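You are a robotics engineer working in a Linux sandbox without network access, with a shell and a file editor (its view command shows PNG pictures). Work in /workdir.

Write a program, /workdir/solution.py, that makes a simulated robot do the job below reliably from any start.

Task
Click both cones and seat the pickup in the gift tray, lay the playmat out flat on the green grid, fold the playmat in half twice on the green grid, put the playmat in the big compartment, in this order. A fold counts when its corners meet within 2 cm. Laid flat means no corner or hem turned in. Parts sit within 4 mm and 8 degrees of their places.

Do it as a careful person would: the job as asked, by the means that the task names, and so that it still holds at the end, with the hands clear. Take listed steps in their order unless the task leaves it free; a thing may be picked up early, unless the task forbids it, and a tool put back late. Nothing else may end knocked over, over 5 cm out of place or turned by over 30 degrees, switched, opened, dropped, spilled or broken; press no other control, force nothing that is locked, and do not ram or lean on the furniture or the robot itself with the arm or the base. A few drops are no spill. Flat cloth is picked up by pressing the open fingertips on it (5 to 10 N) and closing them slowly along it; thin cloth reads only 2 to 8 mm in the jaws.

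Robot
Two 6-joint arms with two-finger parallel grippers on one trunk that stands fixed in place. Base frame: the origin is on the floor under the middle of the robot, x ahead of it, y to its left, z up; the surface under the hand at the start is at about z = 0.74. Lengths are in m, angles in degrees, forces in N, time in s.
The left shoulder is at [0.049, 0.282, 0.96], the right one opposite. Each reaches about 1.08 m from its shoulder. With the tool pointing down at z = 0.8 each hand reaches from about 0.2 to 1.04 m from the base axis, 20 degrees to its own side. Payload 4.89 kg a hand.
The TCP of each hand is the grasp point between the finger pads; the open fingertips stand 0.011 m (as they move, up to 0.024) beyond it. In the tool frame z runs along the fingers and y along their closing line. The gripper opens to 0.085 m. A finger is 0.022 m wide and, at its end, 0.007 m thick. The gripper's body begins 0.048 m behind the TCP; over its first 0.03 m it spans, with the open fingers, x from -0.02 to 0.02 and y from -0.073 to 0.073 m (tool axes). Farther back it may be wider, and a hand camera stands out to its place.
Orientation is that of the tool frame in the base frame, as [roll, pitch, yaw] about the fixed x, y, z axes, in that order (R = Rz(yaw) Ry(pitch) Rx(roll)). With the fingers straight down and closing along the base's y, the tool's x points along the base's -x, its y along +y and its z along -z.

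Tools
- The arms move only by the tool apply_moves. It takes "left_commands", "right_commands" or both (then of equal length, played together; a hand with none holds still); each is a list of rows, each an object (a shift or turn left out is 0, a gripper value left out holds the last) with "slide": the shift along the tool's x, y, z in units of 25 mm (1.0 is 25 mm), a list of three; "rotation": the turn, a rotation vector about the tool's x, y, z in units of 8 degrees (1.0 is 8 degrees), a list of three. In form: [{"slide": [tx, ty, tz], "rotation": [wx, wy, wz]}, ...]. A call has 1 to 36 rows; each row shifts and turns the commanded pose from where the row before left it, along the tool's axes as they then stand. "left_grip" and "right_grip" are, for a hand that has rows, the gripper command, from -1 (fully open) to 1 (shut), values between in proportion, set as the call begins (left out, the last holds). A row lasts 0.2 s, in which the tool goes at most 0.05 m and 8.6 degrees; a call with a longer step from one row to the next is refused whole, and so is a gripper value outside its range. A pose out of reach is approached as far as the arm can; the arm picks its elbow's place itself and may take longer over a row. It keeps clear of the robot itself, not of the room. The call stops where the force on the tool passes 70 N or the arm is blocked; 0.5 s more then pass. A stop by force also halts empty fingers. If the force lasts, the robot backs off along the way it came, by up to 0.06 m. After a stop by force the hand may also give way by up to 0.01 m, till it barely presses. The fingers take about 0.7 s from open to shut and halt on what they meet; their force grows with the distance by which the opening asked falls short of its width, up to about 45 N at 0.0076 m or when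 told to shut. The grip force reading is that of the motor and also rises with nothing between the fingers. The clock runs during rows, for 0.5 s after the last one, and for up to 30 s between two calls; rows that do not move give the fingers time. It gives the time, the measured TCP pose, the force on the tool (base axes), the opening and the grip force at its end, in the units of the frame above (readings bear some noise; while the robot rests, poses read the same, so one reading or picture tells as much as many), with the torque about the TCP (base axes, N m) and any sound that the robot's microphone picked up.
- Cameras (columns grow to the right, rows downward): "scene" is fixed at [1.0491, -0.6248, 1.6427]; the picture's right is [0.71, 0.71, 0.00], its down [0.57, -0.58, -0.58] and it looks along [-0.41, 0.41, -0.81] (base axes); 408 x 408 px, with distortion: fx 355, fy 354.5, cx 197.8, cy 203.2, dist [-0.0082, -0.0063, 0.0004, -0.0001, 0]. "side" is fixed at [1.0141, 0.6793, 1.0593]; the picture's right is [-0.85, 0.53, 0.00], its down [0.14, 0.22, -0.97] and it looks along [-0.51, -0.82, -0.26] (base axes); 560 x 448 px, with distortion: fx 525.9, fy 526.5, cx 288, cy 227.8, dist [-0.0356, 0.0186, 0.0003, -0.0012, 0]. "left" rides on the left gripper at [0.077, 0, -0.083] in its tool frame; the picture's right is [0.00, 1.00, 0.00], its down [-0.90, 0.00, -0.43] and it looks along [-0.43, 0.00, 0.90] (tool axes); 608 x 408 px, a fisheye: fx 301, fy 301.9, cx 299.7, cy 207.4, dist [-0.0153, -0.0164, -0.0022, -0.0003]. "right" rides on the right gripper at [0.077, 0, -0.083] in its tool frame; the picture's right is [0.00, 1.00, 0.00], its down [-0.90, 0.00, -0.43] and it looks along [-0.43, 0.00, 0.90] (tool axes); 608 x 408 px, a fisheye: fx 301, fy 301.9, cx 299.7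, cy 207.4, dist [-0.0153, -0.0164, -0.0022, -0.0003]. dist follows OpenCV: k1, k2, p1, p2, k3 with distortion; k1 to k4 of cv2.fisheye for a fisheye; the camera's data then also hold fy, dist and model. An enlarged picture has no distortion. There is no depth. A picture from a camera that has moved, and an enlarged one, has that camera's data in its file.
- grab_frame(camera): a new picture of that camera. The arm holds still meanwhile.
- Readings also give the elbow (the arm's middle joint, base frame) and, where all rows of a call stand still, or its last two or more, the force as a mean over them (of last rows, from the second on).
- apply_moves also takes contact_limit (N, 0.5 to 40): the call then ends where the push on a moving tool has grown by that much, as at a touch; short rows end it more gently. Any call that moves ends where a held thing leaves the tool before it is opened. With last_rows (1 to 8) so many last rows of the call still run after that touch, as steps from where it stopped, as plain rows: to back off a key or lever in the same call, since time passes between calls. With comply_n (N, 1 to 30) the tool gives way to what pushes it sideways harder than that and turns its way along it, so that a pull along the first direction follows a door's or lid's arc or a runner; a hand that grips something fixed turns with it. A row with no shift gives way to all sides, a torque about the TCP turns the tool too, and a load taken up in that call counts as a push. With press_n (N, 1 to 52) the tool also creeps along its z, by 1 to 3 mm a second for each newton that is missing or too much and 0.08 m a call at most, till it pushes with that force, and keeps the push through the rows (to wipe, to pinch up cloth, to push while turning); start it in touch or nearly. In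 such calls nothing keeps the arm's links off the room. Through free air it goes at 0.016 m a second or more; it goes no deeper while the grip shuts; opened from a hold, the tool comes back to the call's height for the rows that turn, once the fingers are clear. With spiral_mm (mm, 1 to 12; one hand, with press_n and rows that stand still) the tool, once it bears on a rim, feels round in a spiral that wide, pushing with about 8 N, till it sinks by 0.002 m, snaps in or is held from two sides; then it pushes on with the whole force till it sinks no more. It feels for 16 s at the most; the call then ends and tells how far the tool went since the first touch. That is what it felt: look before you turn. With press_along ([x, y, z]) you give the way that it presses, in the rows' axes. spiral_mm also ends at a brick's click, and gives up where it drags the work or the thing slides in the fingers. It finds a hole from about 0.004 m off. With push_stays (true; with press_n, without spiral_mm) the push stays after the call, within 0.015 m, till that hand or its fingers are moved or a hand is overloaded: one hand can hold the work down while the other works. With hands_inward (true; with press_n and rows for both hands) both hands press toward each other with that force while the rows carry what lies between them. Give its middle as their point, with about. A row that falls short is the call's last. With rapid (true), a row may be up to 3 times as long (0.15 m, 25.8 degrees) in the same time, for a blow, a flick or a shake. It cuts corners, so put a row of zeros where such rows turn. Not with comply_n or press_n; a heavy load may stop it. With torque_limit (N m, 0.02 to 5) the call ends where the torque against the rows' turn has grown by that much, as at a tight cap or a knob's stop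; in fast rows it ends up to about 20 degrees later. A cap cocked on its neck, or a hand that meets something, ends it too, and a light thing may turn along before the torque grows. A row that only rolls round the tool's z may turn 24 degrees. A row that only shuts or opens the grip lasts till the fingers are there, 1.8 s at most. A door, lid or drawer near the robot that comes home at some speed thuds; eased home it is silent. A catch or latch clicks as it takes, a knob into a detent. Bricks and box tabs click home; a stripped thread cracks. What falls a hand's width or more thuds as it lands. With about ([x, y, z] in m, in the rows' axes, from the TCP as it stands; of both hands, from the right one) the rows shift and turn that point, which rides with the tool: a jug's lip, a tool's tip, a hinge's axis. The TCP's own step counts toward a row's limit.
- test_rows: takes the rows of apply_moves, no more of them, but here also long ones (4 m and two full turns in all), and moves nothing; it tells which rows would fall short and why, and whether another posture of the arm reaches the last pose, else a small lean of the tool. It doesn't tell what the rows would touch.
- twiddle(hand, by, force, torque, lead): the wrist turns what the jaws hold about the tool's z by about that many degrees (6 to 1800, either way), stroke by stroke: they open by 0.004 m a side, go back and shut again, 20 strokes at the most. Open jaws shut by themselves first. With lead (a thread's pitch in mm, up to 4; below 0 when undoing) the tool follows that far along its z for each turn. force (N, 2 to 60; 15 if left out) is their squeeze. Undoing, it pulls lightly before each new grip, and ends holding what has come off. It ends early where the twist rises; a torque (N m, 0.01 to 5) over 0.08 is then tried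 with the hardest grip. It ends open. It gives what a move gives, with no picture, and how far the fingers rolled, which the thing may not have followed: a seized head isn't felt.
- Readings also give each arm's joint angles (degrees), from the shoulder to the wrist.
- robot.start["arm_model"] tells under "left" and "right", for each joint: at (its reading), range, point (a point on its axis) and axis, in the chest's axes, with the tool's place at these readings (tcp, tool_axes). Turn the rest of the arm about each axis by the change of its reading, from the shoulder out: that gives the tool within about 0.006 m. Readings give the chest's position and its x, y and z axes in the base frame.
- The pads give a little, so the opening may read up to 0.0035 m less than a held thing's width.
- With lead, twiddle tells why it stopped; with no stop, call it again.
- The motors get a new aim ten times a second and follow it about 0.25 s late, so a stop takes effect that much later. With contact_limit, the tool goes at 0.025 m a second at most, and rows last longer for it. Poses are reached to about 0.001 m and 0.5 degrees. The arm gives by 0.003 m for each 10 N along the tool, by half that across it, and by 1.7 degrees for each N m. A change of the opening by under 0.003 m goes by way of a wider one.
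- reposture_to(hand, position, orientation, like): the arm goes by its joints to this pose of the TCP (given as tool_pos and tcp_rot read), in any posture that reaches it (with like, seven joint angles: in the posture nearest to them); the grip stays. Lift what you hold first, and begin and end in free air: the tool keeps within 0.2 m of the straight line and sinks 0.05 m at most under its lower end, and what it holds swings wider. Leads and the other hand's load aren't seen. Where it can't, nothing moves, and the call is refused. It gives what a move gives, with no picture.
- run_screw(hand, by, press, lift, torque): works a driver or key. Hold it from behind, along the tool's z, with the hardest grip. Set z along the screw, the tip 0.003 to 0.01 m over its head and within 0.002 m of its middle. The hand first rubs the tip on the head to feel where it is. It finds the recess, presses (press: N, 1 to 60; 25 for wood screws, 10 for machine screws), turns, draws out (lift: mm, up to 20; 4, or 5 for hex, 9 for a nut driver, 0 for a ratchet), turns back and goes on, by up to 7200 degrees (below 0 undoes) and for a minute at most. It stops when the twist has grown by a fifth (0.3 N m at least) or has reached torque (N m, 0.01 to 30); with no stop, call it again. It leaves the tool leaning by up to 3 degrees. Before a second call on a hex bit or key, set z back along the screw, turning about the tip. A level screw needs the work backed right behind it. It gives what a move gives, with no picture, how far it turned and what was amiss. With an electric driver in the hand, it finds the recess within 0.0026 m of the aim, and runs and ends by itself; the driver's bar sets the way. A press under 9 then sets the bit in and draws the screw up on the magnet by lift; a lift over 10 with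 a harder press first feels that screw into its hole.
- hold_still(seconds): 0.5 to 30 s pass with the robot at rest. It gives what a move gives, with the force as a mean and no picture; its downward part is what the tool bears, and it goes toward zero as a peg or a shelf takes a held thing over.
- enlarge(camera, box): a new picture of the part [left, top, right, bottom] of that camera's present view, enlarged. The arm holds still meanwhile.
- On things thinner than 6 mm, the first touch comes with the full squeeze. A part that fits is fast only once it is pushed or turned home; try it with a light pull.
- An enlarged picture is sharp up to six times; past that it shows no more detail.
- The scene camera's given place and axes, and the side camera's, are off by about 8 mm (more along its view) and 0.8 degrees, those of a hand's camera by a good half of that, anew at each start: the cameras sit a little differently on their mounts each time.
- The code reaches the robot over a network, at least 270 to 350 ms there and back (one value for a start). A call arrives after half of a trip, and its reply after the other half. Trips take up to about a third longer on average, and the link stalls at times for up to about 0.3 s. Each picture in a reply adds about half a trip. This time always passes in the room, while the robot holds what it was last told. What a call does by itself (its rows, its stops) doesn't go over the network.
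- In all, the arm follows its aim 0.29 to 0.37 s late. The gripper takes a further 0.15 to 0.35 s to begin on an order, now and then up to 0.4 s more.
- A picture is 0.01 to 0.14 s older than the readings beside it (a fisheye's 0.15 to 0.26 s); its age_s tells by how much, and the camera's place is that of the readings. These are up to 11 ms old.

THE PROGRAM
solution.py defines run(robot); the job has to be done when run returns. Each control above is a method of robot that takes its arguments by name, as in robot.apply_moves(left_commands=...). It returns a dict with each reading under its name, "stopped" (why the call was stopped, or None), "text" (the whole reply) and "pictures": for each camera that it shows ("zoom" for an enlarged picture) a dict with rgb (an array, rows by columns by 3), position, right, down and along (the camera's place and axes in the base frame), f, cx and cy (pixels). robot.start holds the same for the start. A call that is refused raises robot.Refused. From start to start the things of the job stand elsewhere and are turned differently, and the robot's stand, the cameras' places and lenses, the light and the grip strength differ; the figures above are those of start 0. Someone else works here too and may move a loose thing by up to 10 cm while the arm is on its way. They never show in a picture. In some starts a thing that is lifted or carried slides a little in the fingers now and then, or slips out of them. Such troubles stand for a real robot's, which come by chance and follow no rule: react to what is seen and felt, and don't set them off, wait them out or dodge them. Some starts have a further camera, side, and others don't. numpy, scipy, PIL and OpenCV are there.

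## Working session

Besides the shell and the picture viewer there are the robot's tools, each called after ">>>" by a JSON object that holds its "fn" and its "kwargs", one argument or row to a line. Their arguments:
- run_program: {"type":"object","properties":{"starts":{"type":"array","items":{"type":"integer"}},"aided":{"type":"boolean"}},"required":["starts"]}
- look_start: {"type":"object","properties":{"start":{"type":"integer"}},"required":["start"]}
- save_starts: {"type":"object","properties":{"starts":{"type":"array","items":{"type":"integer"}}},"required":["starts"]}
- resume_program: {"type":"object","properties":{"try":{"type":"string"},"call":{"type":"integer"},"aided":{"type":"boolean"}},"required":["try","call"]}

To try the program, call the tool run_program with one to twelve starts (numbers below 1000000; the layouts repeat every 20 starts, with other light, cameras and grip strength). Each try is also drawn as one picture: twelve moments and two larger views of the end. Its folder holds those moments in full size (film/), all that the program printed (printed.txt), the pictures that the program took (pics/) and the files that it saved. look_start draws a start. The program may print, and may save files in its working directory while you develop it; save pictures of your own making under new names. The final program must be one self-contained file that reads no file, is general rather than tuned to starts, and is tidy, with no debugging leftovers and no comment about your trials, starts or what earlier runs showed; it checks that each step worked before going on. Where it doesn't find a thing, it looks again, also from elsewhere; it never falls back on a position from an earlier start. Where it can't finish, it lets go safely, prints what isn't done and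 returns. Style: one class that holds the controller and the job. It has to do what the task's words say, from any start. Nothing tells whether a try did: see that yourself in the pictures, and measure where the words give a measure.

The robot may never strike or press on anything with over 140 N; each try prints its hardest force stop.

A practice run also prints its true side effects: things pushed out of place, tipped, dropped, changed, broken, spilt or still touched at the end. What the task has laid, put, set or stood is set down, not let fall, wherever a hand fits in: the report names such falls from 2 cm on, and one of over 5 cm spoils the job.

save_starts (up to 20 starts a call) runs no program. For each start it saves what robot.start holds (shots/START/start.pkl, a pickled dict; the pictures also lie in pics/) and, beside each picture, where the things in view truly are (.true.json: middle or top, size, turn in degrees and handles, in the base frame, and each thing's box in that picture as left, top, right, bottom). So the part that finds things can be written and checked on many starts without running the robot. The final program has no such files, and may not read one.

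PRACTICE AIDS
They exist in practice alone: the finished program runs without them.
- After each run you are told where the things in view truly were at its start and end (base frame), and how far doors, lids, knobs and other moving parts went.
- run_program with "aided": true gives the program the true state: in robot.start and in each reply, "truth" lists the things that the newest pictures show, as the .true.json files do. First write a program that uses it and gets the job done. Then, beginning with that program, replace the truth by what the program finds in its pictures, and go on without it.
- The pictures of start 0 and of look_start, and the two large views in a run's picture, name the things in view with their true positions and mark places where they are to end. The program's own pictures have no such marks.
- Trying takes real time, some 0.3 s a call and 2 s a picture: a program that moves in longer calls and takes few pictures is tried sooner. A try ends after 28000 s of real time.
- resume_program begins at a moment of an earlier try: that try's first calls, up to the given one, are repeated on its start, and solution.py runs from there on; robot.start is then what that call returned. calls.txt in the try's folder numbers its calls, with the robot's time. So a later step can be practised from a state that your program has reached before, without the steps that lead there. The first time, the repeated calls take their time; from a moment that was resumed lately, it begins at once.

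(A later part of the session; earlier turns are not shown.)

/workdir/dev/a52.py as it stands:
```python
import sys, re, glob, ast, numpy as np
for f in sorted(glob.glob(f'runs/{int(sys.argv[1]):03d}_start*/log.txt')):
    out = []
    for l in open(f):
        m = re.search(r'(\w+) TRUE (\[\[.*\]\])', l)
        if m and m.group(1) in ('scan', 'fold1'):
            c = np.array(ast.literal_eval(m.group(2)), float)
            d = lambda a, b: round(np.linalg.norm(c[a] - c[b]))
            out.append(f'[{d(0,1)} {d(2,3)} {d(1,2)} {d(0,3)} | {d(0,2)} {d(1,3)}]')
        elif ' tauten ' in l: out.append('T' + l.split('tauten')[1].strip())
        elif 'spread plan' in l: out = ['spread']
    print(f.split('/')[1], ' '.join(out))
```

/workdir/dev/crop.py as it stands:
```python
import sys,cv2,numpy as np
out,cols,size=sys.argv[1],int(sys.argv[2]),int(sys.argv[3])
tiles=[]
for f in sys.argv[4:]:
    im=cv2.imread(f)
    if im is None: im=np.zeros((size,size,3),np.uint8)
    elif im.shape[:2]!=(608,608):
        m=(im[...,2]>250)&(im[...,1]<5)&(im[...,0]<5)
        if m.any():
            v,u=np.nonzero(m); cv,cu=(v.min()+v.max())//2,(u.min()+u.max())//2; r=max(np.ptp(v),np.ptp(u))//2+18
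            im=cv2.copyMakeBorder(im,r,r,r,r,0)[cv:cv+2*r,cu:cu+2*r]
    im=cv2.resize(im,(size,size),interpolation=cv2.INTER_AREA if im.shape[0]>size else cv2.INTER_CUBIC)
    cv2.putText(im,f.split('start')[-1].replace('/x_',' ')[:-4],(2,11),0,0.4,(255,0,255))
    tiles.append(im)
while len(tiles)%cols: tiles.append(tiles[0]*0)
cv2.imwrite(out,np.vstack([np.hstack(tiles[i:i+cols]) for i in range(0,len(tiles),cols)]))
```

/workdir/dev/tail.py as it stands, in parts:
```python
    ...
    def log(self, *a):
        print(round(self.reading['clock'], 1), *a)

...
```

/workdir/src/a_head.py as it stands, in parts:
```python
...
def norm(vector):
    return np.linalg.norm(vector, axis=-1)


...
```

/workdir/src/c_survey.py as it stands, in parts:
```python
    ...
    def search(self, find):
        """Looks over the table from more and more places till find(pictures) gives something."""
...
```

>>> {"fn": "run_program", "kwargs": {
  "starts": [20,22,23,24,26,27,28,29,33,36,38,39],
  "aided": true
}}

```text
start 20: the program ran to its end; ended at 502 s after 238 calls; force stops 0; side effects: none; picture: runs/047_start20/film.png
truly, at the start (base frame, m): gift tray middle [0.636, -0.456, 0.76], turned -161.0 degrees; mini pickup middle [0.458, 0.245, 0.753], turned -110.0 degrees; traffic cone middle [0.635, -0.048, 0.76], turned 138.0 degrees; traffic cone middle [0.498, 0.142, 0.76], turned -6.0 degrees; playmat middle [0.842, 0.239, 0.76], its own corners [[0.79, 0.345, 0.745], [0.774, 0.167, 0.746], [0.895, 0.133, 0.778], [0.919, 0.321, 0.745]], 29% lying open; green grid top [0.6, -0.09, 0.74], turned 90.0 degrees; big compartment top [0.648, -0.492, 0.744], turned -161.0 degrees; toy tray middle [0.559, 0.29, 0.746], turned -81.0 degrees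; mat tray middle [0.841, 0.243, 0.757], turned -101.0 degrees; red plug middle [0.545, 0.483, 0.746], turned 0.0 degrees
truly, at the end (base frame, m): gift tray middle [0.631, -0.457, 0.76], turned -162.0 degrees; mini pickup middle [0.597, -0.349, 0.775], turned -162.0 degrees; traffic cone middle [0.521, -0.373, 0.79], turned 136.0 degrees; traffic cone middle [0.669, -0.324, 0.79], turned -8.0 degrees; playmat middle [0.62, -0.476, 0.753], its own corners [[0.712, -0.532, 0.745], [0.697, -0.496, 0.745], [0.695, -0.554, 0.748], [0.708, -0.536, 0.746]], 25% lying open; green grid top [0.6, -0.09, 0.74], turned 90.0 degrees; big compartment top [0.644, -0.493, 0.744], turned -162.0 degrees; yellow plug middle [0.445, 0.478, 0.746], turned 0.0 degrees; black plug middle [0.495, 0.525, 0.746], turned 0.0 degrees; red plug middle [0.545, 0.483, 0.746], turned 0.0 degrees; green plug middle [0.595, 0.508, 0.746], turned 0.0 degrees; toy tray middle [0.559, 0.29, 0.746], turned -81.0 degrees; supply switch middle [0.74, 0.57, 0.815], turned to -12.0 degrees (shut -12.0, open 12.0)
truly, parts that move: supply switch turns from -12 (shut) to 12 (open) degrees: -12 at the start, -12 to -12 on the way, -12 at the end

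start 22: the program ran to its end; ended at 648 s after 300 calls; force stops 0; side effects: none; picture: runs/047_start22/film.png
truly, at the start (base frame, m): gift tray middle [0.624, -0.431, 0.76], turned -109.0 degrees; mini pickup middle [0.47, 0.164, 0.753], turned -56.0 degrees; traffic cone middle [0.464, 0.362, 0.76], turned -154.0 degrees; traffic cone middle [0.427, -0.098, 0.76], turned -95.0 degrees; playmat middle [0.832, 0.215, 0.76], its own corners [[0.763, 0.311, 0.745], [0.777, 0.132, 0.746], [0.902, 0.119, 0.778], [0.894, 0.308, 0.745]], 29% lying open; green grid top [0.6, -0.09, 0.74], turned 90.0 degrees; big compartment top [0.661, -0.444, 0.744], turned -109.0 degrees; toy tray middle [0.565, 0.162, 0.746], turned -90.0 degrees; mat tray middle [0.831, 0.218, 0.757], turned -91.0 degrees
truly, at the end (base frame, m): gift tray middle [0.625, -0.433, 0.76], turned -108.0 degrees; mini pickup middle [0.518, -0.397, 0.775], turned -107.0 degrees; traffic cone middle [0.492, -0.471, 0.79], turned -165.0 degrees; traffic cone middle [0.541, -0.323, 0.79], turned -95.0 degrees; playmat middle [0.674, -0.46, 0.749], its own corners [[0.77, -0.404, 0.748], [0.754, -0.408, 0.758], [0.777, -0.41, 0.745], [0.777, -0.41, 0.747]], 28% lying open; green grid top [0.6, -0.09, 0.74], turned 90.0 degrees; big compartment top [0.661, -0.445, 0.744], turned -108.0 degrees; yellow plug middle [0.445, 0.477, 0.746], turned 0.0 degrees; black plug middle [0.495, 0.525, 0.746], turned 0.0 degrees; red plug middle [0.545, 0.482, 0.746], turned 0.0 degrees; green plug middle [0.595, 0.507, 0.746], turned 0.0 degrees; supply switch middle [0.741, 0.57, 0.815], turned to -12.0 degrees (shut -12.0, open 12.0)
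truly, parts that move: supply switch turns from -12 (shut) to 12 (open) degrees: -12 at the start, -12 to -12 on the way, -12 at the end

start 23: the program ran to its end; ended at 477 s after 237 calls; force stops 0; side effects: none; picture: runs/047_start23/film.png
truly, at the start (base frame, m): gift tray middle [0.718, -0.3, 0.76], turned 165.0 degrees; mini pickup middle [0.546, 0.255, 0.753], turned -139.0 degrees; traffic cone middle [0.531, -0.047, 0.76], turned 118.0 degrees; traffic cone middle [0.669, 0.029, 0.76], turned -146.0 degrees; playmat middle [0.834, 0.337, 0.76], its own corners [[0.755, 0.424, 0.745], [0.788, 0.248, 0.746], [0.914, 0.249, 0.778], [0.885, 0.436, 0.745]], 29% lying open; green grid top [0.7, 0.01, 0.74], turned 90.0 degrees; big compartment top [0.708, -0.337, 0.744], turned 165.0 degrees; toy tray middle [0.642, 0.395, 0.746], turned -89.0 degrees
truly, at the end (base frame, m): gift tray middle [0.717, -0.299, 0.76], turned 165.0 degrees; mini pickup middle [0.748, -0.189, 0.775], turned 165.0 degrees; traffic cone middle [0.671, -0.168, 0.79], turned 118.0 degrees; traffic cone middle [0.822, -0.209, 0.79], turned -146.0 degrees; playmat middle [0.698, -0.307, 0.754], its own corners [[0.726, -0.414, 0.745], [0.733, -0.398, 0.745], [0.719, -0.41, 0.749], [0.735, -0.407, 0.75]], 24% lying open; green grid top [0.7, 0.01, 0.74], turned 90.0 degrees; big compartment top [0.707, -0.336, 0.744], turned 165.0 degrees; yellow plug middle [0.545, 0.577, 0.746], turned 0.0 degrees; black plug middle [0.595, 0.625, 0.746], turned 0.0 degrees; red plug middle [0.645, 0.582, 0.746], turned 0.0 degrees; toy tray middle [0.642, 0.395, 0.746], turned -89.0 degrees; green plug middle [0.695, 0.607, 0.746], turned 0.0 degrees
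truly, parts that move: supply switch turns from -12 (shut) to 12 (open) degrees: -12 at the start, -12 to -12 on the way, -12 at the end

start 24: the program ran to its end; ended at 492 s after 248 calls; force stops 0; side effects: none; picture: runs/047_start24/film.png
truly, at the start (base frame, m): gift tray middle [0.599, -0.481, 0.76], turned -149.0 degrees; mini pickup middle [0.625, 0.15, 0.753], turned -100.0 degrees; traffic cone middle [0.472, 0.492, 0.76], turned 62.0 degrees; traffic cone middle [0.623, 0.017, 0.76], turned -91.0 degrees; playmat middle [0.78, 0.327, 0.76], its own corners [[0.709, 0.421, 0.745], [0.726, 0.243, 0.746], [0.852, 0.232, 0.778], [0.84, 0.421, 0.745]], 29% lying open; green grid top [0.6, 0.01, 0.74], turned 90.0 degrees; big compartment top [0.619, -0.514, 0.744], turned -149.0 degrees; mat tray middle [0.779, 0.33, 0.757], turned -90.0 degrees; toy tray middle [0.507, 0.379, 0.746], turned -70.0 degrees; supply switch middle [0.741, 0.67, 0.815], turned to -12.0 degrees (shut -12.0, open 12.0); red plug middle [0.545, 0.582, 0.746], turned 0.0 degrees; green plug middle [0.595, 0.607, 0.746], turned 0.0 degrees; yellow plug middle [0.445, 0.577, 0.746], turned 0.0 degrees; black plug middle [0.495, 0.625, 0.746], turned 0.0 degrees
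truly, at the end (base frame, m): gift tray middle [0.593, -0.489, 0.76], turned -151.0 degrees; mini pickup middle [0.538, -0.39, 0.775], turned -151.0 degrees; traffic cone middle [0.47, -0.427, 0.79], turned 135.0 degrees; traffic cone middle [0.606, -0.351, 0.79], turned -97.0 degrees; playmat middle [0.601, -0.543, 0.749], its own corners [[0.493, -0.506, 0.747], [0.5, -0.513, 0.745], [0.498, -0.505, 0.749], [0.494, -0.512, 0.748]], 28% lying open; green grid top [0.6, 0.01, 0.74], turned 90.0 degrees; big compartment top [0.612, -0.522, 0.744], turned -151.0 degrees; yellow plug middle [0.445, 0.577, 0.746], turned 0.0 degrees; black plug middle [0.495, 0.625, 0.746], turned 0.0 degrees; red plug middle [0.545, 0.582, 0.746], turned 0.0 degrees; toy tray middle [0.507, 0.379, 0.746], turned -70.0 degrees; green plug middle [0.595, 0.607, 0.746], turned 0.0 degrees; supply switch middle [0.741, 0.67, 0.815], turned to -12.0 degrees (shut -12.0, open 12.0)
truly, parts that move: supply switch turns from -12 (shut) to 12 (open) degrees: -12 at the start, -12 to -12 on the way, -12 at the end

start 26: the program ran to its end; ended at 505 s after 251 calls; force stops 0; side effects: none; picture: runs/047_start26/film.png
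truly, at the start (base frame, m): gift tray middle [0.682, -0.251, 0.76], turned -31.0 degrees; mini pickup middle [0.471, 0.204, 0.753], turned -97.0 degrees; traffic cone middle [0.629, -0.016, 0.76], turned -57.0 degrees; traffic cone middle [0.513, 0.023, 0.76], turned 76.0 degrees; playmat middle [0.857, 0.272, 0.76], its own corners [[0.796, 0.373, 0.745], [0.795, 0.194, 0.746], [0.919, 0.17, 0.778], [0.926, 0.36, 0.745]], 29% lying open; green grid top [0.65, -0.04, 0.74], turned 90.0 degrees; big compartment top [0.702, -0.218, 0.744], turned -31.0 degrees; toy tray middle [0.601, 0.331, 0.746], turned -78.0 degrees; mat tray middle [0.856, 0.275, 0.757], turned -96.0 degrees; red plug middle [0.595, 0.532, 0.746], turned 0.0 degrees; yellow plug middle [0.495, 0.527, 0.746], turned 0.0 degrees; green plug middle [0.645, 0.557, 0.746], turned 0.0 degrees; black plug middle [0.545, 0.575, 0.746], turned 0.0 degrees
truly, at the end (base frame, m): gift tray middle [0.687, -0.258, 0.76], turned -29.0 degrees; mini pickup middle [0.63, -0.357, 0.775], turned -30.0 degrees; traffic cone middle [0.563, -0.319, 0.79], turned -55.0 degrees; traffic cone middle [0.699, -0.395, 0.79], turned 77.0 degrees; playmat middle [0.733, -0.208, 0.749], its own corners [[0.622, -0.248, 0.745], [0.634, -0.249, 0.748], [0.644, -0.267, 0.746], [0.632, -0.243, 0.745]], 27% lying open; green grid top [0.65, -0.04, 0.74], turned 90.0 degrees; big compartment top [0.706, -0.224, 0.744], turned -29.0 degrees; yellow plug middle [0.495, 0.527, 0.746], turned 0.0 degrees; black plug middle [0.545, 0.575, 0.746], turned 0.0 degrees; red plug middle [0.595, 0.532, 0.746], turned 0.0 degrees; green plug middle [0.645, 0.557, 0.746], turned 0.0 degrees; toy tray middle [0.601, 0.331, 0.746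], turned -78.0 degrees; supply switch middle [0.791, 0.62, 0.815], turned to -12.0 degrees (shut -12.0, open 12.0)
truly, parts that move: supply switch turns from -12 (shut) to 12 (open) degrees: -12 at the start, -12 to -12 on the way, -12 at the end

start 27: the program ran to its end; ended at 493 s after 234 calls; force stops 0; side effects: none; picture: runs/047_start27/film.png
truly, at the start (base frame, m): gift tray middle [0.651, -0.385, 0.76], turned 20.0 degrees; mini pickup middle [0.582, -0.022, 0.753], turned -90.0 degrees; traffic cone middle [0.669, -0.146, 0.76], turned -173.0 degrees; traffic cone middle [0.611, -0.144, 0.76], turned -142.0 degrees; playmat middle [0.863, 0.142, 0.76], its own corners [[0.829, 0.255, 0.745], [0.784, 0.082, 0.746], [0.898, 0.028, 0.778], [0.952, 0.21, 0.745]], 29% lying open; green grid top [0.65, -0.14, 0.74], turned 90.0 degrees; big compartment top [0.638, -0.349, 0.744], turned 20.0 degrees; toy tray middle [0.64, 0.241, 0.746], turned -86.0 degrees; red plug middle [0.595, 0.433, 0.746], turned 0.0 degrees; mat tray middle [0.863, 0.145, 0.757], turned -110.0 degrees; green plug middle [0.645, 0.458, 0.746], turned 0.0 degrees; yellow plug middle [0.495, 0.428, 0.746], turned 0.0 degrees; black plug middle [0.545, 0.475, 0.746], turned 0.0 degrees; supply switch middle [0.79, 0.52, 0.815], turned to -12.0 degrees (shut -12.0, open 12.0)
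truly, at the end (base frame, m): gift tray middle [0.664, -0.381, 0.76], turned 20.0 degrees; mini pickup middle [0.704, -0.488, 0.775], turned 19.0 degrees; traffic cone middle [0.63, -0.515, 0.79], turned -156.0 degrees; traffic cone middle [0.777, -0.462, 0.79], turned -138.0 degrees; playmat middle [0.671, -0.345, 0.749], its own corners [[0.712, -0.241, 0.75], [0.704, -0.251, 0.751], [0.709, -0.238, 0.745], [0.715, -0.24, 0.747]], 29% lying open; green grid top [0.65, -0.14, 0.74], turned 90.0 degrees; big compartment top [0.651, -0.345, 0.744], turned 20.0 degrees; yellow plug middle [0.495, 0.428, 0.746], turned 0.0 degrees; black plug middle [0.545, 0.475, 0.746], turned 0.0 degrees; red plug middle [0.595, 0.433, 0.746], turned 0.0 degrees; green plug middle [0.645, 0.458, 0.746], turned 0.0 degrees; supply switch middle [0.79, 0.52, 0.815], turned to -12.0 degrees (shut -12.0, open 12.0); toy tray middle [0.64, 0.241, 0.746], turned -86.0 degrees
truly, parts that move: supply switch turns from -12 (shut) to 12 (open) degrees: -12 at the start, -12 to -12 on the way, -12 at the end

start 28: the program ran to its end; ended at 624 s after 319 calls; force stops 0; side effects: none; picture: runs/047_start28/film.png
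truly, at the start (base frame, m): gift tray middle [0.597, -0.21, 0.76], turned -105.0 degrees; mini pickup middle [0.534, 0.012, 0.753], turned 41.0 degrees; traffic cone middle [0.488, 0.31, 0.76], turned -104.0 degrees; traffic cone middle [0.542, 0.101, 0.76], turned 13.0 degrees; playmat middle [0.819, 0.234, 0.76], its own corners [[0.737, 0.319, 0.745], [0.777, 0.145, 0.746], [0.902, 0.149, 0.778], [0.867, 0.335, 0.745]], 29% lying open; green grid top [0.6, -0.09, 0.74], turned 90.0 degrees; big compartment top [0.634, -0.22, 0.744], turned -105.0 degrees; supply switch middle [0.74, 0.57, 0.815], turned to -12.0 degrees (shut -12.0, open 12.0); green plug middle [0.595, 0.508, 0.746], turned 0.0 degrees; red plug middle [0.545, 0.483, 0.746], turned 0.0 degrees; toy tray middle [0.593, 0.247, 0.746], turned -90.0 degrees; black plug middle [0.495, 0.525, 0.746], turned 0.0 degrees; mat tray middle [0.818, 0.237, 0.757], turned -83.0 degrees; yellow plug middle [0.445, 0.478, 0.746], turned 0.0 degrees
truly, at the end (base frame, m): gift tray middle [0.599, -0.207, 0.76], turned -105.0 degrees; mini pickup middle [0.489, -0.176, 0.775], turned -104.0 degrees; traffic cone middle [0.469, -0.253, 0.79], turned -103.0 degrees; traffic cone middle [0.509, -0.102, 0.79], turned 3.0 degrees; playmat middle [0.661, -0.202, 0.75], its own corners [[0.585, -0.279, 0.745], [0.594, -0.253, 0.749], [0.571, -0.264, 0.745], [0.574, -0.271, 0.746]], 26% lying open; green grid top [0.6, -0.09, 0.74], turned 90.0 degrees; big compartment top [0.636, -0.216, 0.744], turned -105.0 degrees; yellow plug middle [0.445, 0.478, 0.746], turned 0.0 degrees; black plug middle [0.495, 0.525, 0.746], turned 0.0 degrees; red plug middle [0.545, 0.483, 0.746], turned 0.0 degrees; green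 plug middle [0.595, 0.508, 0.746], turned 0.0 degrees; supply switch middle [0.74, 0.57, 0.815], turned to -12.0 degrees (shut -12.0, open 12.0); toy tray middle [0.593, 0.247, 0.746], turned -90.0 degrees
truly, parts that move: supply switch turns from -12 (shut) to 12 (open) degrees: -12 at the start, -12 to -12 on the way, -12 at the end

start 29: the program ran to its end; ended at 519 s after 245 calls; force stops 0; side effects: none; picture: runs/047_start29/film.png
truly, at the start (base frame, m): gift tray middle [0.599, -0.516, 0.76], turned -143.0 degrees; mini pickup middle [0.507, 0.151, 0.753], turned 2.0 degrees; traffic cone middle [0.423, -0.006, 0.76], turned -140.0 degrees; traffic cone middle [0.424, 0.362, 0.76], turned -148.0 degrees; playmat middle [0.782, 0.261, 0.76], its own corners [[0.674, 0.309, 0.745], [0.775, 0.162, 0.746], [0.89, 0.212, 0.778], [0.789, 0.372, 0.745]], 29% lying open; green grid top [0.55, -0.04, 0.74], turned 90.0 degrees; big compartment top [0.622, -0.546, 0.744], turned -143.0 degrees; toy tray middle [0.524, 0.281, 0.746], turned -99.0 degrees; mat tray middle [0.779, 0.263, 0.757], turned -61.0 degrees; red plug middle [0.495, 0.532, 0.746], turned 0.0 degrees; green plug middle [0.545, 0.557, 0.746], turned 0.0 degrees; yellow plug middle [0.395, 0.527, 0.746], turned 0.0 degrees; supply switch middle [0.691, 0.62, 0.815], turned to -12.0 degrees (shut -12.0, open 12.0)
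truly, at the end (base frame, m): gift tray middle [0.606, -0.515, 0.76], turned -141.0 degrees; mini pickup middle [0.535, -0.425, 0.775], turned -139.0 degrees; traffic cone middle [0.596, -0.378, 0.79], turned -137.0 degrees; traffic cone middle [0.474, -0.475, 0.79], turned -145.0 degrees; playmat middle [0.648, -0.537, 0.751], its own corners [[0.661, -0.428, 0.749], [0.659, -0.442, 0.761], [0.654, -0.429, 0.745], [0.661, -0.429, 0.747]], 27% lying open; green grid top [0.55, -0.04, 0.74], turned 90.0 degrees; big compartment top [0.63, -0.545, 0.744], turned -141.0 degrees; yellow plug middle [0.395, 0.527, 0.746], turned 0.0 degrees; black plug middle [0.445, 0.575, 0.746], turned 0.0 degrees; red plug middle [0.495, 0.532, 0.746], turned 0.0 degrees; green plug middle [0.545, 0.557, 0.746], turned 0.0 degrees; supply switch middle [0.691, 0.62, 0.815], turned to -12.0 degrees (shut -12.0, open 12.0); toy tray middle [0.523, 0.276, 0.746], turned -99.0 degrees
truly, parts that move: supply switch turns from -12 (shut) to 12 (open) degrees: -12 at the start, -12 to -12 on the way, -12 at the end

start 33: the program ran to its end; ended at 555 s after 282 calls; force stops 0; side effects: none; picture: runs/047_start33/film.png
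truly, at the start (base frame, m): gift tray middle [0.678, -0.476, 0.76], turned -108.0 degrees; mini pickup middle [0.532, 0.322, 0.753], turned -39.0 degrees; traffic cone middle [0.452, -0.113, 0.76], turned 28.0 degrees; traffic cone middle [0.642, -0.023, 0.76], turned 37.0 degrees; playmat middle [0.749, 0.145, 0.76], its own corners [[0.692, 0.248, 0.745], [0.683, 0.07, 0.746], [0.805, 0.04, 0.778], [0.822, 0.229, 0.745]], 28% lying open; green grid top [0.6, -0.14, 0.74], turned 90.0 degrees; big compartment top [0.715, -0.488, 0.744], turned -108.0 degrees; mat tray middle [0.748, 0.148, 0.757], turned -99.0 degrees; toy tray middle [0.544, 0.162, 0.746], turned -87.0 degrees; supply switch middle [0.741, 0.52, 0.815], turned to -12.0 degrees (shut -12.0, open 12.0); red plug middle [0.545, 0.432, 0.746], turned 0.0 degrees; green plug middle [0.595, 0.457, 0.746], turned 0.0 degrees; yellow plug middle [0.445, 0.427, 0.746], turned 0.0 degrees; black plug middle [0.495, 0.475, 0.746], turned 0.0 degrees
truly, at the end (base frame, m): gift tray middle [0.685, -0.477, 0.76], turned -108.0 degrees; mini pickup middle [0.577, -0.443, 0.775], turned -107.0 degrees; traffic cone middle [0.553, -0.517, 0.79], turned 27.0 degrees; traffic cone middle [0.601, -0.368, 0.79], turned 38.0 degrees; playmat middle [0.755, -0.474, 0.751], its own corners [[0.656, -0.534, 0.746], [0.656, -0.522, 0.752], [0.687, -0.55, 0.745], [0.67, -0.54, 0.745]], 27% lying open; green grid top [0.6, -0.14, 0.74], turned 90.0 degrees; big compartment top [0.722, -0.489, 0.744], turned -108.0 degrees; yellow plug middle [0.445, 0.427, 0.746], turned 0.0 degrees; black plug middle [0.495, 0.475, 0.746], turned 0.0 degrees; red plug middle [0.545, 0.432, 0.746], turned 0.0 degrees; green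 plug middle [0.595, 0.457, 0.746], turned 0.0 degrees; supply switch middle [0.741, 0.52, 0.815], turned to -12.0 degrees (shut -12.0, open 12.0)
truly, parts that move: supply switch turns from -12 (shut) to 12 (open) degrees: -12 at the start, -12 to -12 on the way, -12 at the end

start 36: the program ran to its end; ended at 660 s after 304 calls; force stops 0; side effects: none; picture: runs/047_start36/film.png
truly, at the start (base frame, m): gift tray middle [0.657, -0.196, 0.76], turned -171.0 degrees; mini pickup middle [0.496, 0.271, 0.753], turned -15.0 degrees; traffic cone middle [0.673, 0.199, 0.76], turned 109.0 degrees; traffic cone middle [0.483, -0.048, 0.76], turned 108.0 degrees; playmat middle [0.888, 0.286, 0.76], its own corners [[0.792, 0.355, 0.745], [0.861, 0.19, 0.746], [0.984, 0.216, 0.778], [0.918, 0.393, 0.745]], 29% lying open; green grid top [0.65, 0.01, 0.74], turned 90.0 degrees; big compartment top [0.663, -0.234, 0.744], turned -171.0 degrees; toy tray middle [0.628, 0.345, 0.746], turned -81.0 degrees; yellow plug middle [0.495, 0.577, 0.746], turned 0.0 degrees; red plug middle [0.595, 0.582, 0.746], turned 0.0 degrees; black plug middle [0.545, 0.625, 0.746], turned 0.0 degrees; green plug middle [0.645, 0.607, 0.746], turned 0.0 degrees
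truly, at the end (base frame, m): gift tray middle [0.657, -0.198, 0.76], turned -171.0 degrees; mini pickup middle [0.638, -0.086, 0.775], turned -171.0 degrees; traffic cone middle [0.562, -0.098, 0.79], turned 118.0 degrees; traffic cone middle [0.716, -0.073, 0.79], turned 107.0 degrees; playmat middle [0.681, -0.245, 0.75], its own corners [[0.744, -0.141, 0.745], [0.747, -0.146, 0.756], [0.715, -0.144, 0.748], [0.712, -0.158, 0.752]], 28% lying open; green grid top [0.65, 0.01, 0.74], turned 90.0 degrees; big compartment top [0.664, -0.236, 0.744], turned -171.0 degrees; yellow plug middle [0.495, 0.577, 0.746], turned 0.0 degrees; black plug middle [0.545, 0.625, 0.746], turned 0.0 degrees; red plug middle [0.595, 0.582, 0.746], turned 0.0 degrees; green plug middle [0.645, 0.607, 0.746], turned 0.0 degrees; toy tray middle [0.628, 0.345, 0.746], turned -81.0 degrees
truly, parts that move: supply switch turns from -12 (shut) to 12 (open) degrees: -12 at the start, -12 to -12 on the way, -12 at the end

start 38: the program ran to its end; ended at 474 s after 235 calls; force stops 0; side effects: none; picture: runs/047_start38/film.png
truly, at the start (base frame, m): gift tray middle [0.571, -0.51, 0.76], turned -77.0 degrees; mini pickup middle [0.542, -0.018, 0.753], turned -29.0 degrees; traffic cone middle [0.418, -0.051, 0.76], turned -96.0 degrees; traffic cone middle [0.475, 0.314, 0.764], turned -24.0 degrees; playmat middle [0.719, 0.188, 0.76], its own corners [[0.628, 0.263, 0.745], [0.687, 0.094, 0.746], [0.811, 0.113, 0.778], [0.755, 0.294, 0.745]], 29% lying open; green grid top [0.55, -0.09, 0.74], turned 90.0 degrees; big compartment top [0.608, -0.501, 0.744], turned -77.0 degrees; mat tray middle [0.717, 0.191, 0.757], turned -76.0 degrees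; toy tray middle [0.498, 0.282, 0.746], turned -74.0 degrees; red plug middle [0.495, 0.483, 0.746], turned 0.0 degrees; green plug middle [0.545, 0.508, 0.746], turned 0.0 degrees; supply switch middle [0.69, 0.57, 0.815], turned to -12.0 degrees (shut -12.0, open 12.0)
truly, at the end (base frame, m): gift tray middle [0.571, -0.51, 0.76], turned -77.0 degrees; mini pickup middle [0.461, -0.536, 0.775], turned -77.0 degrees; traffic cone middle [0.477, -0.612, 0.79], turned -97.0 degrees; traffic cone middle [0.442, -0.46, 0.79], turned 17.0 degrees; playmat middle [0.632, -0.476, 0.751], its own corners [[0.568, -0.571, 0.745], [0.56, -0.559, 0.748], [0.604, -0.577, 0.745], [0.576, -0.564, 0.745]], 26% lying open; green grid top [0.55, -0.09, 0.74], turned 90.0 degrees; big compartment top [0.608, -0.501, 0.744], turned -77.0 degrees; black plug middle [0.445, 0.525, 0.746], turned 0.0 degrees; yellow plug middle [0.395, 0.478, 0.746], turned 0.0 degrees; red plug middle [0.495, 0.483, 0.746], turned 0.0 degrees; green plug middle [0.545, 0.508, 0.746], turned 0.0 degrees; supply switch middle [0.69, 0.57, 0.815], turned to -12.0 degrees (shut -12.0, open 12.0); toy tray middle [0.498, 0.282, 0.746], turned -74.0 degrees
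truly, parts that move: supply switch turns from -12 (shut) to 12 (open) degrees: -12 at the start, -12 to -12 on the way, -12 at the end

start 39: the program ran to its end; ended at 687 s after 345 calls; force stops 0; side effects: none; picture: runs/047_start39/film.png
truly, at the start (base frame, m): gift tray middle [0.73, -0.484, 0.76], turned -173.0 degrees; mini pickup middle [0.669, 0.293, 0.757], turned -95.0 degrees; traffic cone middle [0.67, 0.211, 0.764], turned -77.0 degrees; traffic cone middle [0.578, 0.064, 0.76], turned -94.0 degrees; playmat middle [0.887, 0.205, 0.76], its own corners [[0.864, 0.321, 0.745], [0.802, 0.153, 0.746], [0.91, 0.089, 0.778], [0.981, 0.264, 0.745]], 29% lying open; green grid top [0.7, -0.09, 0.74], turned 90.0 degrees; big compartment top [0.734, -0.523, 0.744], turned -173.0 degrees; toy tray middle [0.673, 0.295, 0.746], turned -80.0 degrees
truly, at the end (base frame, m): gift tray middle [0.739, -0.491, 0.76], turned -170.0 degrees; mini pickup middle [0.722, -0.379, 0.775], turned -171.0 degrees; traffic cone middle [0.643, -0.392, 0.79], turned -78.0 degrees; traffic cone middle [0.797, -0.366, 0.79], turned -92.0 degrees; playmat middle [0.764, -0.534, 0.75], its own corners [[0.824, -0.438, 0.749], [0.812, -0.451, 0.764], [0.826, -0.444, 0.745], [0.83, -0.442, 0.747]], 27% lying open; green grid top [0.7, -0.09, 0.74], turned 90.0 degrees; big compartment top [0.746, -0.529, 0.744], turned -170.0 degrees; yellow plug middle [0.545, 0.478, 0.746], turned 0.0 degrees; black plug middle [0.595, 0.525, 0.746], turned 0.0 degrees; red plug middle [0.645, 0.483, 0.746], turned 0.0 degrees; green plug middle [0.695, 0.508, 0.746], turned 0.0 degrees; toy tray middle [0.673, 0.295, 0.746], turned -80.0 degrees
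truly, parts that move: supply switch turns from -12 (shut) to 12 (open) degrees: -12 at the start, -12 to -12 on the way, -12 at the end
```

```bash
cd /workdir; cat > dev/a53.py <<'E'
import sys, re, glob, ast, numpy as np, itertools
keys = sys.argv[2].split(',')
for f in sorted(glob.glob(f'runs/{int(sys.argv[1]):03d}_start*/log.txt')):
    out = []
    for l in open(f):
        m = re.search(r'(\w+) TRUE (\[\[.*\]\])', l)
        if m and m.group(1).split('_')[-1] in keys:
            c = np.array(ast.literal_eval(m.group(2)), float)
            g = sorted(round(np.linalg.norm(c[a] - c[b])) for a, b in itertools.combinations(range(4), 2))
            tag = m.group(1).split('_')[-1]
            out.append(f'{tag} {g[-1]}' if g[-1] < 150 else f'{tag} {g[:2]}' if g[0] < 150 else f'{tag} d{round(np.linalg.norm(c[0]-c[2])-np.linalg.norm(c[1]-c[3]))}')
        elif 'VARIANT' in l: out.append(l[8:].strip().replace("'", ''))
        elif ' clamped ' in l: out.append('w%.1f' % (1000 * float(re.search(r' w (\S+)', l).group(1))))
        elif re.search('GIVE UP|FAILED|Error|SLIP|blocked|SHORT', l): out.append('!' + l.strip()[:60])
        elif 'spread plan' in l: out.append('S')
        elif 'lopsided' in l: out.append('L' + ','.join(str(round(float(x) * 1000)) for x in re.findall(r'float64\((\S+?)\)', l)))
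    print(f.split('/')[1][4:], ' '.join(out))
E
python3 dev/a53.py 47 flat,fold1,slid,fold2,twisted,end; python3 dev/a52.py 47 | cut -c1-330
```

```text
start20 {twist: 0, over3: 0.034, offset: -0.015} S S flat d2 L-4,7 fold1 [4, 11] slid [4, 10] w3.1 w3.0 fold2 9 slid 10 w13.6 end 58
start22 {twist: 1, over3: 0.022, offset: 0.015} S S S S flat d3 L3,0 fold1 [5, 12] slid [5, 12] slid [5, 12] slid [4, 12] w3.8 w2.4 fold2 12 twisted 11 slid 13 w4.1 end 26
start23 {twist: 0, over3: 0.044, offset: -0.015} S S flat d-2 L-2,2 fold1 [3, 12] slid [2, 11] w3.3 w2.8 fold2 11 slid 12 w7.0 end 19
start24 {twist: 1, over3: 0.028, offset: 0.015} S S flat d-2 L-1,6 fold1 [2, 10] slid [2, 10] slid [2, 10] w3.0 w2.7 fold2 10 twisted 11 slid 13 w4.2 end 10
start26 {twist: 0, over3: 0.034, offset: -0.015} S S flat d1 L-4,9 fold1 [3, 7] slid [3, 7] w3.1 w2.7 fold2 12 slid 12 !463.4 SLIP stopped in row 4 (right hand): the held thing lef w6.0 end 29
start27 {twist: 1, over3: 0.022, offset: 0.015} S S flat d0 L-1,5 fold1 [4, 7] slid [4, 7] w3.1 w3.4 fold2 11 twisted 11 slid 15 w3.8 end 16
start28 {twist: 0, over3: 0.044, offset: -0.015} !123.3 SLIP stopped in row 7 (right hand): the held thing lef S S S !336.8 SHORT [  0.487  -0.27    0.796 -90.069   0.      0.    !336.8 SHORT [ 0.716 -0.27   0.796 89.931  0.     0.   ] righ flat d-5 L4,4 fold1 [14, 28] slid [14, 30] slid [14, 31] slid [14, 29] w3.4 w4.7 fold2 22 slid 19 slid 20 w7.6 end 28
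start29 {twist: 1, over3: 0.028, offset: 0.015} S S flat d-3 L-2,6 fold1 [3, 11] slid [3, 10] slid [3, 10] slid [3, 10] w3.7 w2.9 fold2 16 twisted 18 slid 25 w6.9 end 21
start33 {twist: 0, over3: 0.034, offset: -0.015} S S flat d1 L1,5 fold1 [5, 8] slid [5, 8] slid [5, 8] slid [6, 8] w2.8 w3.0 fold2 10 slid 14 slid 16 slid 15 w11.0 end 42
start36 {twist: 1, over3: 0.022, offset: 0.015} S S S S S !343.8 SHORT [  0.538  -0.167   0.796 -90.396   0.      0.    !343.8 SHORT [ 0.744 -0.168  0.796 89.604  0.     0.   ] righ flat d-4 L4,-8 fold1 [7, 12] slid [12, 15] slid [12, 14] slid [12, 14] w2.9 w3.1 fold2 27 twisted 27 slid 26 w4.0 end 37
start38 {twist: 0, over3: 0.044, offset: -0.015} S S flat d-3 L1,5 fold1 [4, 10] slid [3, 9] slid [3, 9] w2.9 w2.7 fold2 10 slid 12 slid 12 w10.5 end 48
start39 {twist: 1, over3: 0.028, offset: 0.015} S S flat d-8 L2,-23 L1,6 fold1 [4, 6] slid [4, 6] slid [4, 6] slid [6, 6] w3.5 w3.5 fold2 10 twisted 10 slid 19 w5.2 end 26
047_start20 spread [307 316 294 295 | 434 424] T0.051 2 3 0.008 [360 326 297 290 | 464 438] T0.032 0 1 0.024 [354 358 295 291 | 470 453] T0.007 1 2 0.015 [354 357 295 296 | 464 461] T0.004 0 3 0.001 [11 4 296 299 | 302 293]
047_start22 spread [349 349 248 264 | 450 415] T0.048 1 2 0.034 [345 352 292 265 | 457 434] T0.034 0 3 0.023 [348 349 292 295 | 468 443] T0.016 1 3 0.025 [351 349 292 292 | 457 454] T0.009 2 3 -0.0 [12 5 291 294 | 298 287]
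047_start23 spread [306 316 292 289 | 433 419] T0.052 2 3 0.011 [359 316 297 287 | 462 429] T0.043 0 1 0.033 [353 359 295 286 | 469 450] T0.011 1 2 0.018 [350 357 292 295 | 459 461] T0.008 0 3 -0.003 [12 3 297 298 | 299 296]
047_start24 spread [304 332 291 289 | 438 422] T0.056 2 3 0.013 [359 335 297 286 | 469 436] T0.024 1 3 0.029 [354 355 293 295 | 459 462] T0.008 0 3 -0.005 [10 2 296 299 | 299 296]
047_start26 spread [303 316 292 292 | 431 420] T0.055 2 3 0.011 [361 318 297 288 | 462 432] T0.041 0 1 0.03 [354 358 296 288 | 469 451] T0.011 1 2 0.02 [356 358 294 296 | 463 462] T0.005 0 3 0.003 [7 3 297 299 | 301 295]
047_start27 spread [319 333 293 285 | 449 422] T0.038 2 3 0.025 [357 335 296 286 | 467 437] T0.023 1 3 0.03 [356 356 295 297 | 462 463] T0.004 2 3 -0.001 [7 4 297 299 | 302 294]
047_start28 spread [348 346 254 297 | 455 430] T0.034 1 2 0.016 [356 348 269 292 | 458 441] T0.028 1 2 0.014 [354 348 291 292 | 467 446] T0.012 1 3 0.019 [348 351 283 294 | 451 456] T0.016 1 2 -0.007 [28 14 285 299 | 308 276]
047_start29 spread [318 316 293 293 | 441 423] T0.042 0 1 0.016 [315 360 297 292 | 449 447] T0.044 2 3 0.003 [356 356 297 290 | 468 454] T0.009 1 2 0.014 [351 356 294 295 | 459 462] T0.007 0 3 -0.003 [11 3 298 299 | 299 298]
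047_start33 spread [303 325 293 292 | 437 421] T0.056 2 3 0.013 [358 333 296 289 | 467 438] T0.028 0 1 0.027 [355 357 296 288 | 470 451] T0.012 1 2 0.018 [356 354 297 295 | 462 461] T0.006 0 1 -0.001 [8 5 296 299 | 303 292]
047_start36 spread [359 349 238 291 | 440 442] T0.06 0 3 0.001 [359 350 241 291 | 443 442] T0.058 0 3 0.002 [360 347 295 287 | 468 448] T0.014 1 3 0.023 [356 352 294 292 | 458 462] T0.007 1 2 -0.0 [7 12 296 297 | 299 294]
047_start38 spread [306 340 290 285 | 439 425] T0.051 2 3 0.013 [359 342 295 284 | 468 441] T0.019 1 3 0.027 [356 354 293 292 | 458 461] T0.006 0 1 -0.004 [10 4 293 299 | 296 296]
047_start39 spread [286 306 277 295 | 429 392] T0.069 2 3 0.024 [342 296 282 292 | 456 397] T0.06 0 1 0.049 [333 356 280 290 | 464 428] T0.024 1 3 0.03 [332 346 279 291 | 445 440] T0.023 2 3 -0.003 [340 343 278 289 | 448 439] [353 338 290 289 | 447 455] [311 318 291 293 | 429 428] T0.043 2 3 0.001 [355 327 291 295 | 450 448] T0.
```

```bash
cd /workdir/runs; python3 ../dev/crop.py /tmp/m.png 6 300 $(for s in 22 24 27 29 36 39; do echo 047_start$s/x_99_end.png; done) $(for s in 22 24 27 29 36 39; do ls 047_start$s/x_*_clamped_right.png | tail -1; done) $(for s in 22 24 27 29 36 39; do ls 047_start$s/x_*_laid.png | tail -1; done); for s in 22 24 27 29 36 39; do grep -A30 twisted 047_start$s/log.txt | grep -E "TRUE|stow plan|laid|misses" | sed 's/np.float64//g' | cut -c1-150; echo; done
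```

```text
562.0 call 264 pic 70 twisted TRUE [[441, -14, 3], [447, -20, 1], [441, -17, 6], [437, -17, 4]] 0.28
562.0 misses {-1: (-0.08530387726346372), 1: (-0.0806817077368086)}
582.5 call 273 pic 72 slid TRUE [[362, 9, 1], [369, 3, -5], [361, 6, 4], [358, 6, 1]] 0.28
582.5 misses {-1: (-0.0016505583305801985), 1: (-0.00019060774524293222)}
588.4 stow plan ((341.4118855272966), (-18.58811447270341), -1)
612.9 call 286 pic 73 30_carried TRUE [[502, 6, 226], [486, -1, 218], [514, 0, 232], [512, 0, 232]] 0.09
618.8 call 288 pic 73 31_over TRUE [[604, -414, 231], [586, -416, 223], [617, -426, 237], [615, -425, 236]] 0.09
624.4 laid [[0.768, -0.47, 0.016], [0.751, -0.472, 0.023], [0.774, -0.476, 0.016], [0.774, -0.476, 0.018]]
646.7 call 300 pic 74 end TRUE [[770, -404, 8], [754, -408, 18], [777, -410, 5], [777, -410, 7]] 0.28

424.9 call 218 pic 65 twisted TRUE [[433, 38, 3], [436, 28, 1], [437, 34, 6], [429, 31, 3]] 0.28
424.9 misses {-1: (-0.09367500169897425), 1: (-0.08324479480351982)}
443.6 call 227 pic 67 slid TRUE [[356, 43, -13], [358, 33, -15], [357, 39, -4], [353, 36, -15]] 0.27
443.6 misses {-1: (-0.001529830839829438), 1: (-0.00014293093888717578)}
447.9 stow plan ((211.12835424304066), (31.12835424304069), 1)
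471.3 call 240 pic 68 24_carried TRUE [[468, 37, 231], [457, 20, 226], [494, 39, 233], [490, 35, 237]] 0.08
476.9 call 242 pic 68 25_over TRUE [[644, -418, 234], [646, -436, 230], [668, -399, 237], [666, -405, 241]] 0.09
482.1 laid [[0.502, -0.504, 0.024], [0.51, -0.51, 0.021], [0.509, -0.5, 0.034], [0.507, -0.506, 0.033]]
491.4 call 248 pic 69 end TRUE [[493, -506, 7], [500, -513, 5], [498, -505, 9], [494, -512, 8]] 0.28

407.1 call 198 pic 60 twisted TRUE [[481, -63, 2], [485, -68, 1], [489, -60, 6], [479, -64, 4]] 0.27
407.1 misses {-1: (-0.08478059911901853), 1: (-0.07254672258823863)}
428.1 call 207 pic 62 slid TRUE [[410, -39, -4], [415, -45, -7], [417, -36, 5], [408, -40, -3]] 0.29
428.1 misses {-1: (-0.0012360663212536704), 1: (-0.0004543348634486466)}
433.5 stow plan ((20.24885766837936), (20.248857668379358), -1)
457.7 call 220 pic 63 23_carried TRUE [[507, -44, 228], [499, -57, 222], [513, -41, 226], [508, -46, 232]] 0.1
463.5 call 222 pic 63 24_over TRUE [[501, -517, 228], [501, -527, 223], [505, -512, 225], [503, -519, 232]] 0.1
469.0 laid [[0.697, -0.437, 0.024], [0.684, -0.446, 0.029], [0.695, -0.432, 0.018], [0.701, -0.436, 0.024]]
492.7 call 234 pic 64 end TRUE [[712, -241, 10], [704, -251, 11], [709, -238, 5], [715, -240, 7]] 0.29

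446.3 call 214 pic 65 twisted TRUE [[376, -16, 1], [377, -26, 1], [387, -12, 6], [378, -16, 4]] 0.27
446.3 misses {-1: (-0.09830646424981726), 1: (-0.07772508230807396)}
466.4 call 223 pic 67 slid TRUE [[306, 13, -17], [308, 2, -19], [312, 16, 1], [305, 13, -8]] 0.27
466.4 misses {-1: (-0.00175017183152415), 1: (-0.0023555902567442555)}
471.2 stow plan ((396.9600975759545), (36.96009757595448), -1)
496.4 call 237 pic 68 26_carried TRUE [[427, 14, 241], [407, -41, 190], [437, 18, 234], [431, 14, 239]] 0.1
503.4 call 239 pic 68 27_over TRUE [[493, -553, 239], [509, -609, 187], [499, -544, 232], [496, -550, 238]] 0.09
508.8 laid [[0.653, -0.434, 0.028], [0.625, -0.504, 0.02], [0.648, -0.432, 0.019], [0.653, -0.434, 0.026]]
518.7 call 245 pic 69 end TRUE [[661, -428, 9], [659, -442, 21], [654, -429, 5], [661, -429, 7]] 0.27

574.7 call 268 pic 71 twisted TRUE [[492, 59, 16], [478, 53, 1], [503, 62, 3], [505, 51, 1]] 0.27
574.7 misses {-1: (-0.09473351216815651), 1: (-0.0712800360056513)}
594.9 call 277 pic 73 slid TRUE [[421, 67, 16], [410, 63, -7], [433, 69, 3], [433, 58, 1]] 0.27
594.9 misses {-1: (0.0010980255554872143), 1: (-0.0016233497639487893)}
599.8 stow plan ((369.093214250977), (9.093214250976985), -1)
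624.2 call 290 pic 74 34_carried TRUE [[538, 70, 220], [523, 62, 231], [527, 68, 204], [526, 56, 203]] 0.09
630.0 call 292 pic 74 35_over TRUE [[560, -383, 223], [547, -393, 234], [550, -386, 207], [550, -398, 205]] 0.09
635.6 laid [[0.75, -0.36, 0.008], [0.747, -0.364, 0.024], [0.718, -0.359, 0.008], [0.715, -0.372, 0.014]]
659.5 call 304 pic 75 end TRUE [[744, -141, 5], [747, -146, 16], [715, -144, 8], [712, -158, 12]] 0.28

618.5 call 315 pic 88 twisted TRUE [[531, -12, 2], [533, -18, 1], [537, -17, 8], [528, -17, 3]] 0.27
618.5 misses {-1: (-0.09075292097575971), 1: (-0.07997906863516047)}
638.2 call 324 pic 90 slid TRUE [[457, 13, -13], [465, 4, -18], [459, 7, 0], [455, 7, -13]] 0.27
638.2 misses {-1: (-0.0010709049965776929), 1: (-0.0009271077645195414)}
643.4 stow plan ((366.78985664653544), (6.789856646535441), -1)
666.7 call 337 pic 91 38_carried TRUE [[573, 12, 228], [554, -12, 220], [581, 8, 224], [575, 7, 231]] 0.09
672.5 call 339 pic 91 39_over TRUE [[616, -465, 232], [601, -492, 223], [625, -467, 228], [619, -470, 235]] 0.09
677.9 laid [[0.815, -0.441, 0.02], [0.793, -0.451, 0.035], [0.817, -0.444, 0.015], [0.821, -0.446, 0.021]]
686.4 call 345 pic 92 end TRUE [[824, -438, 9], [812, -451, 24], [826, -444, 5], [830, -442, 7]] 0.27
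```

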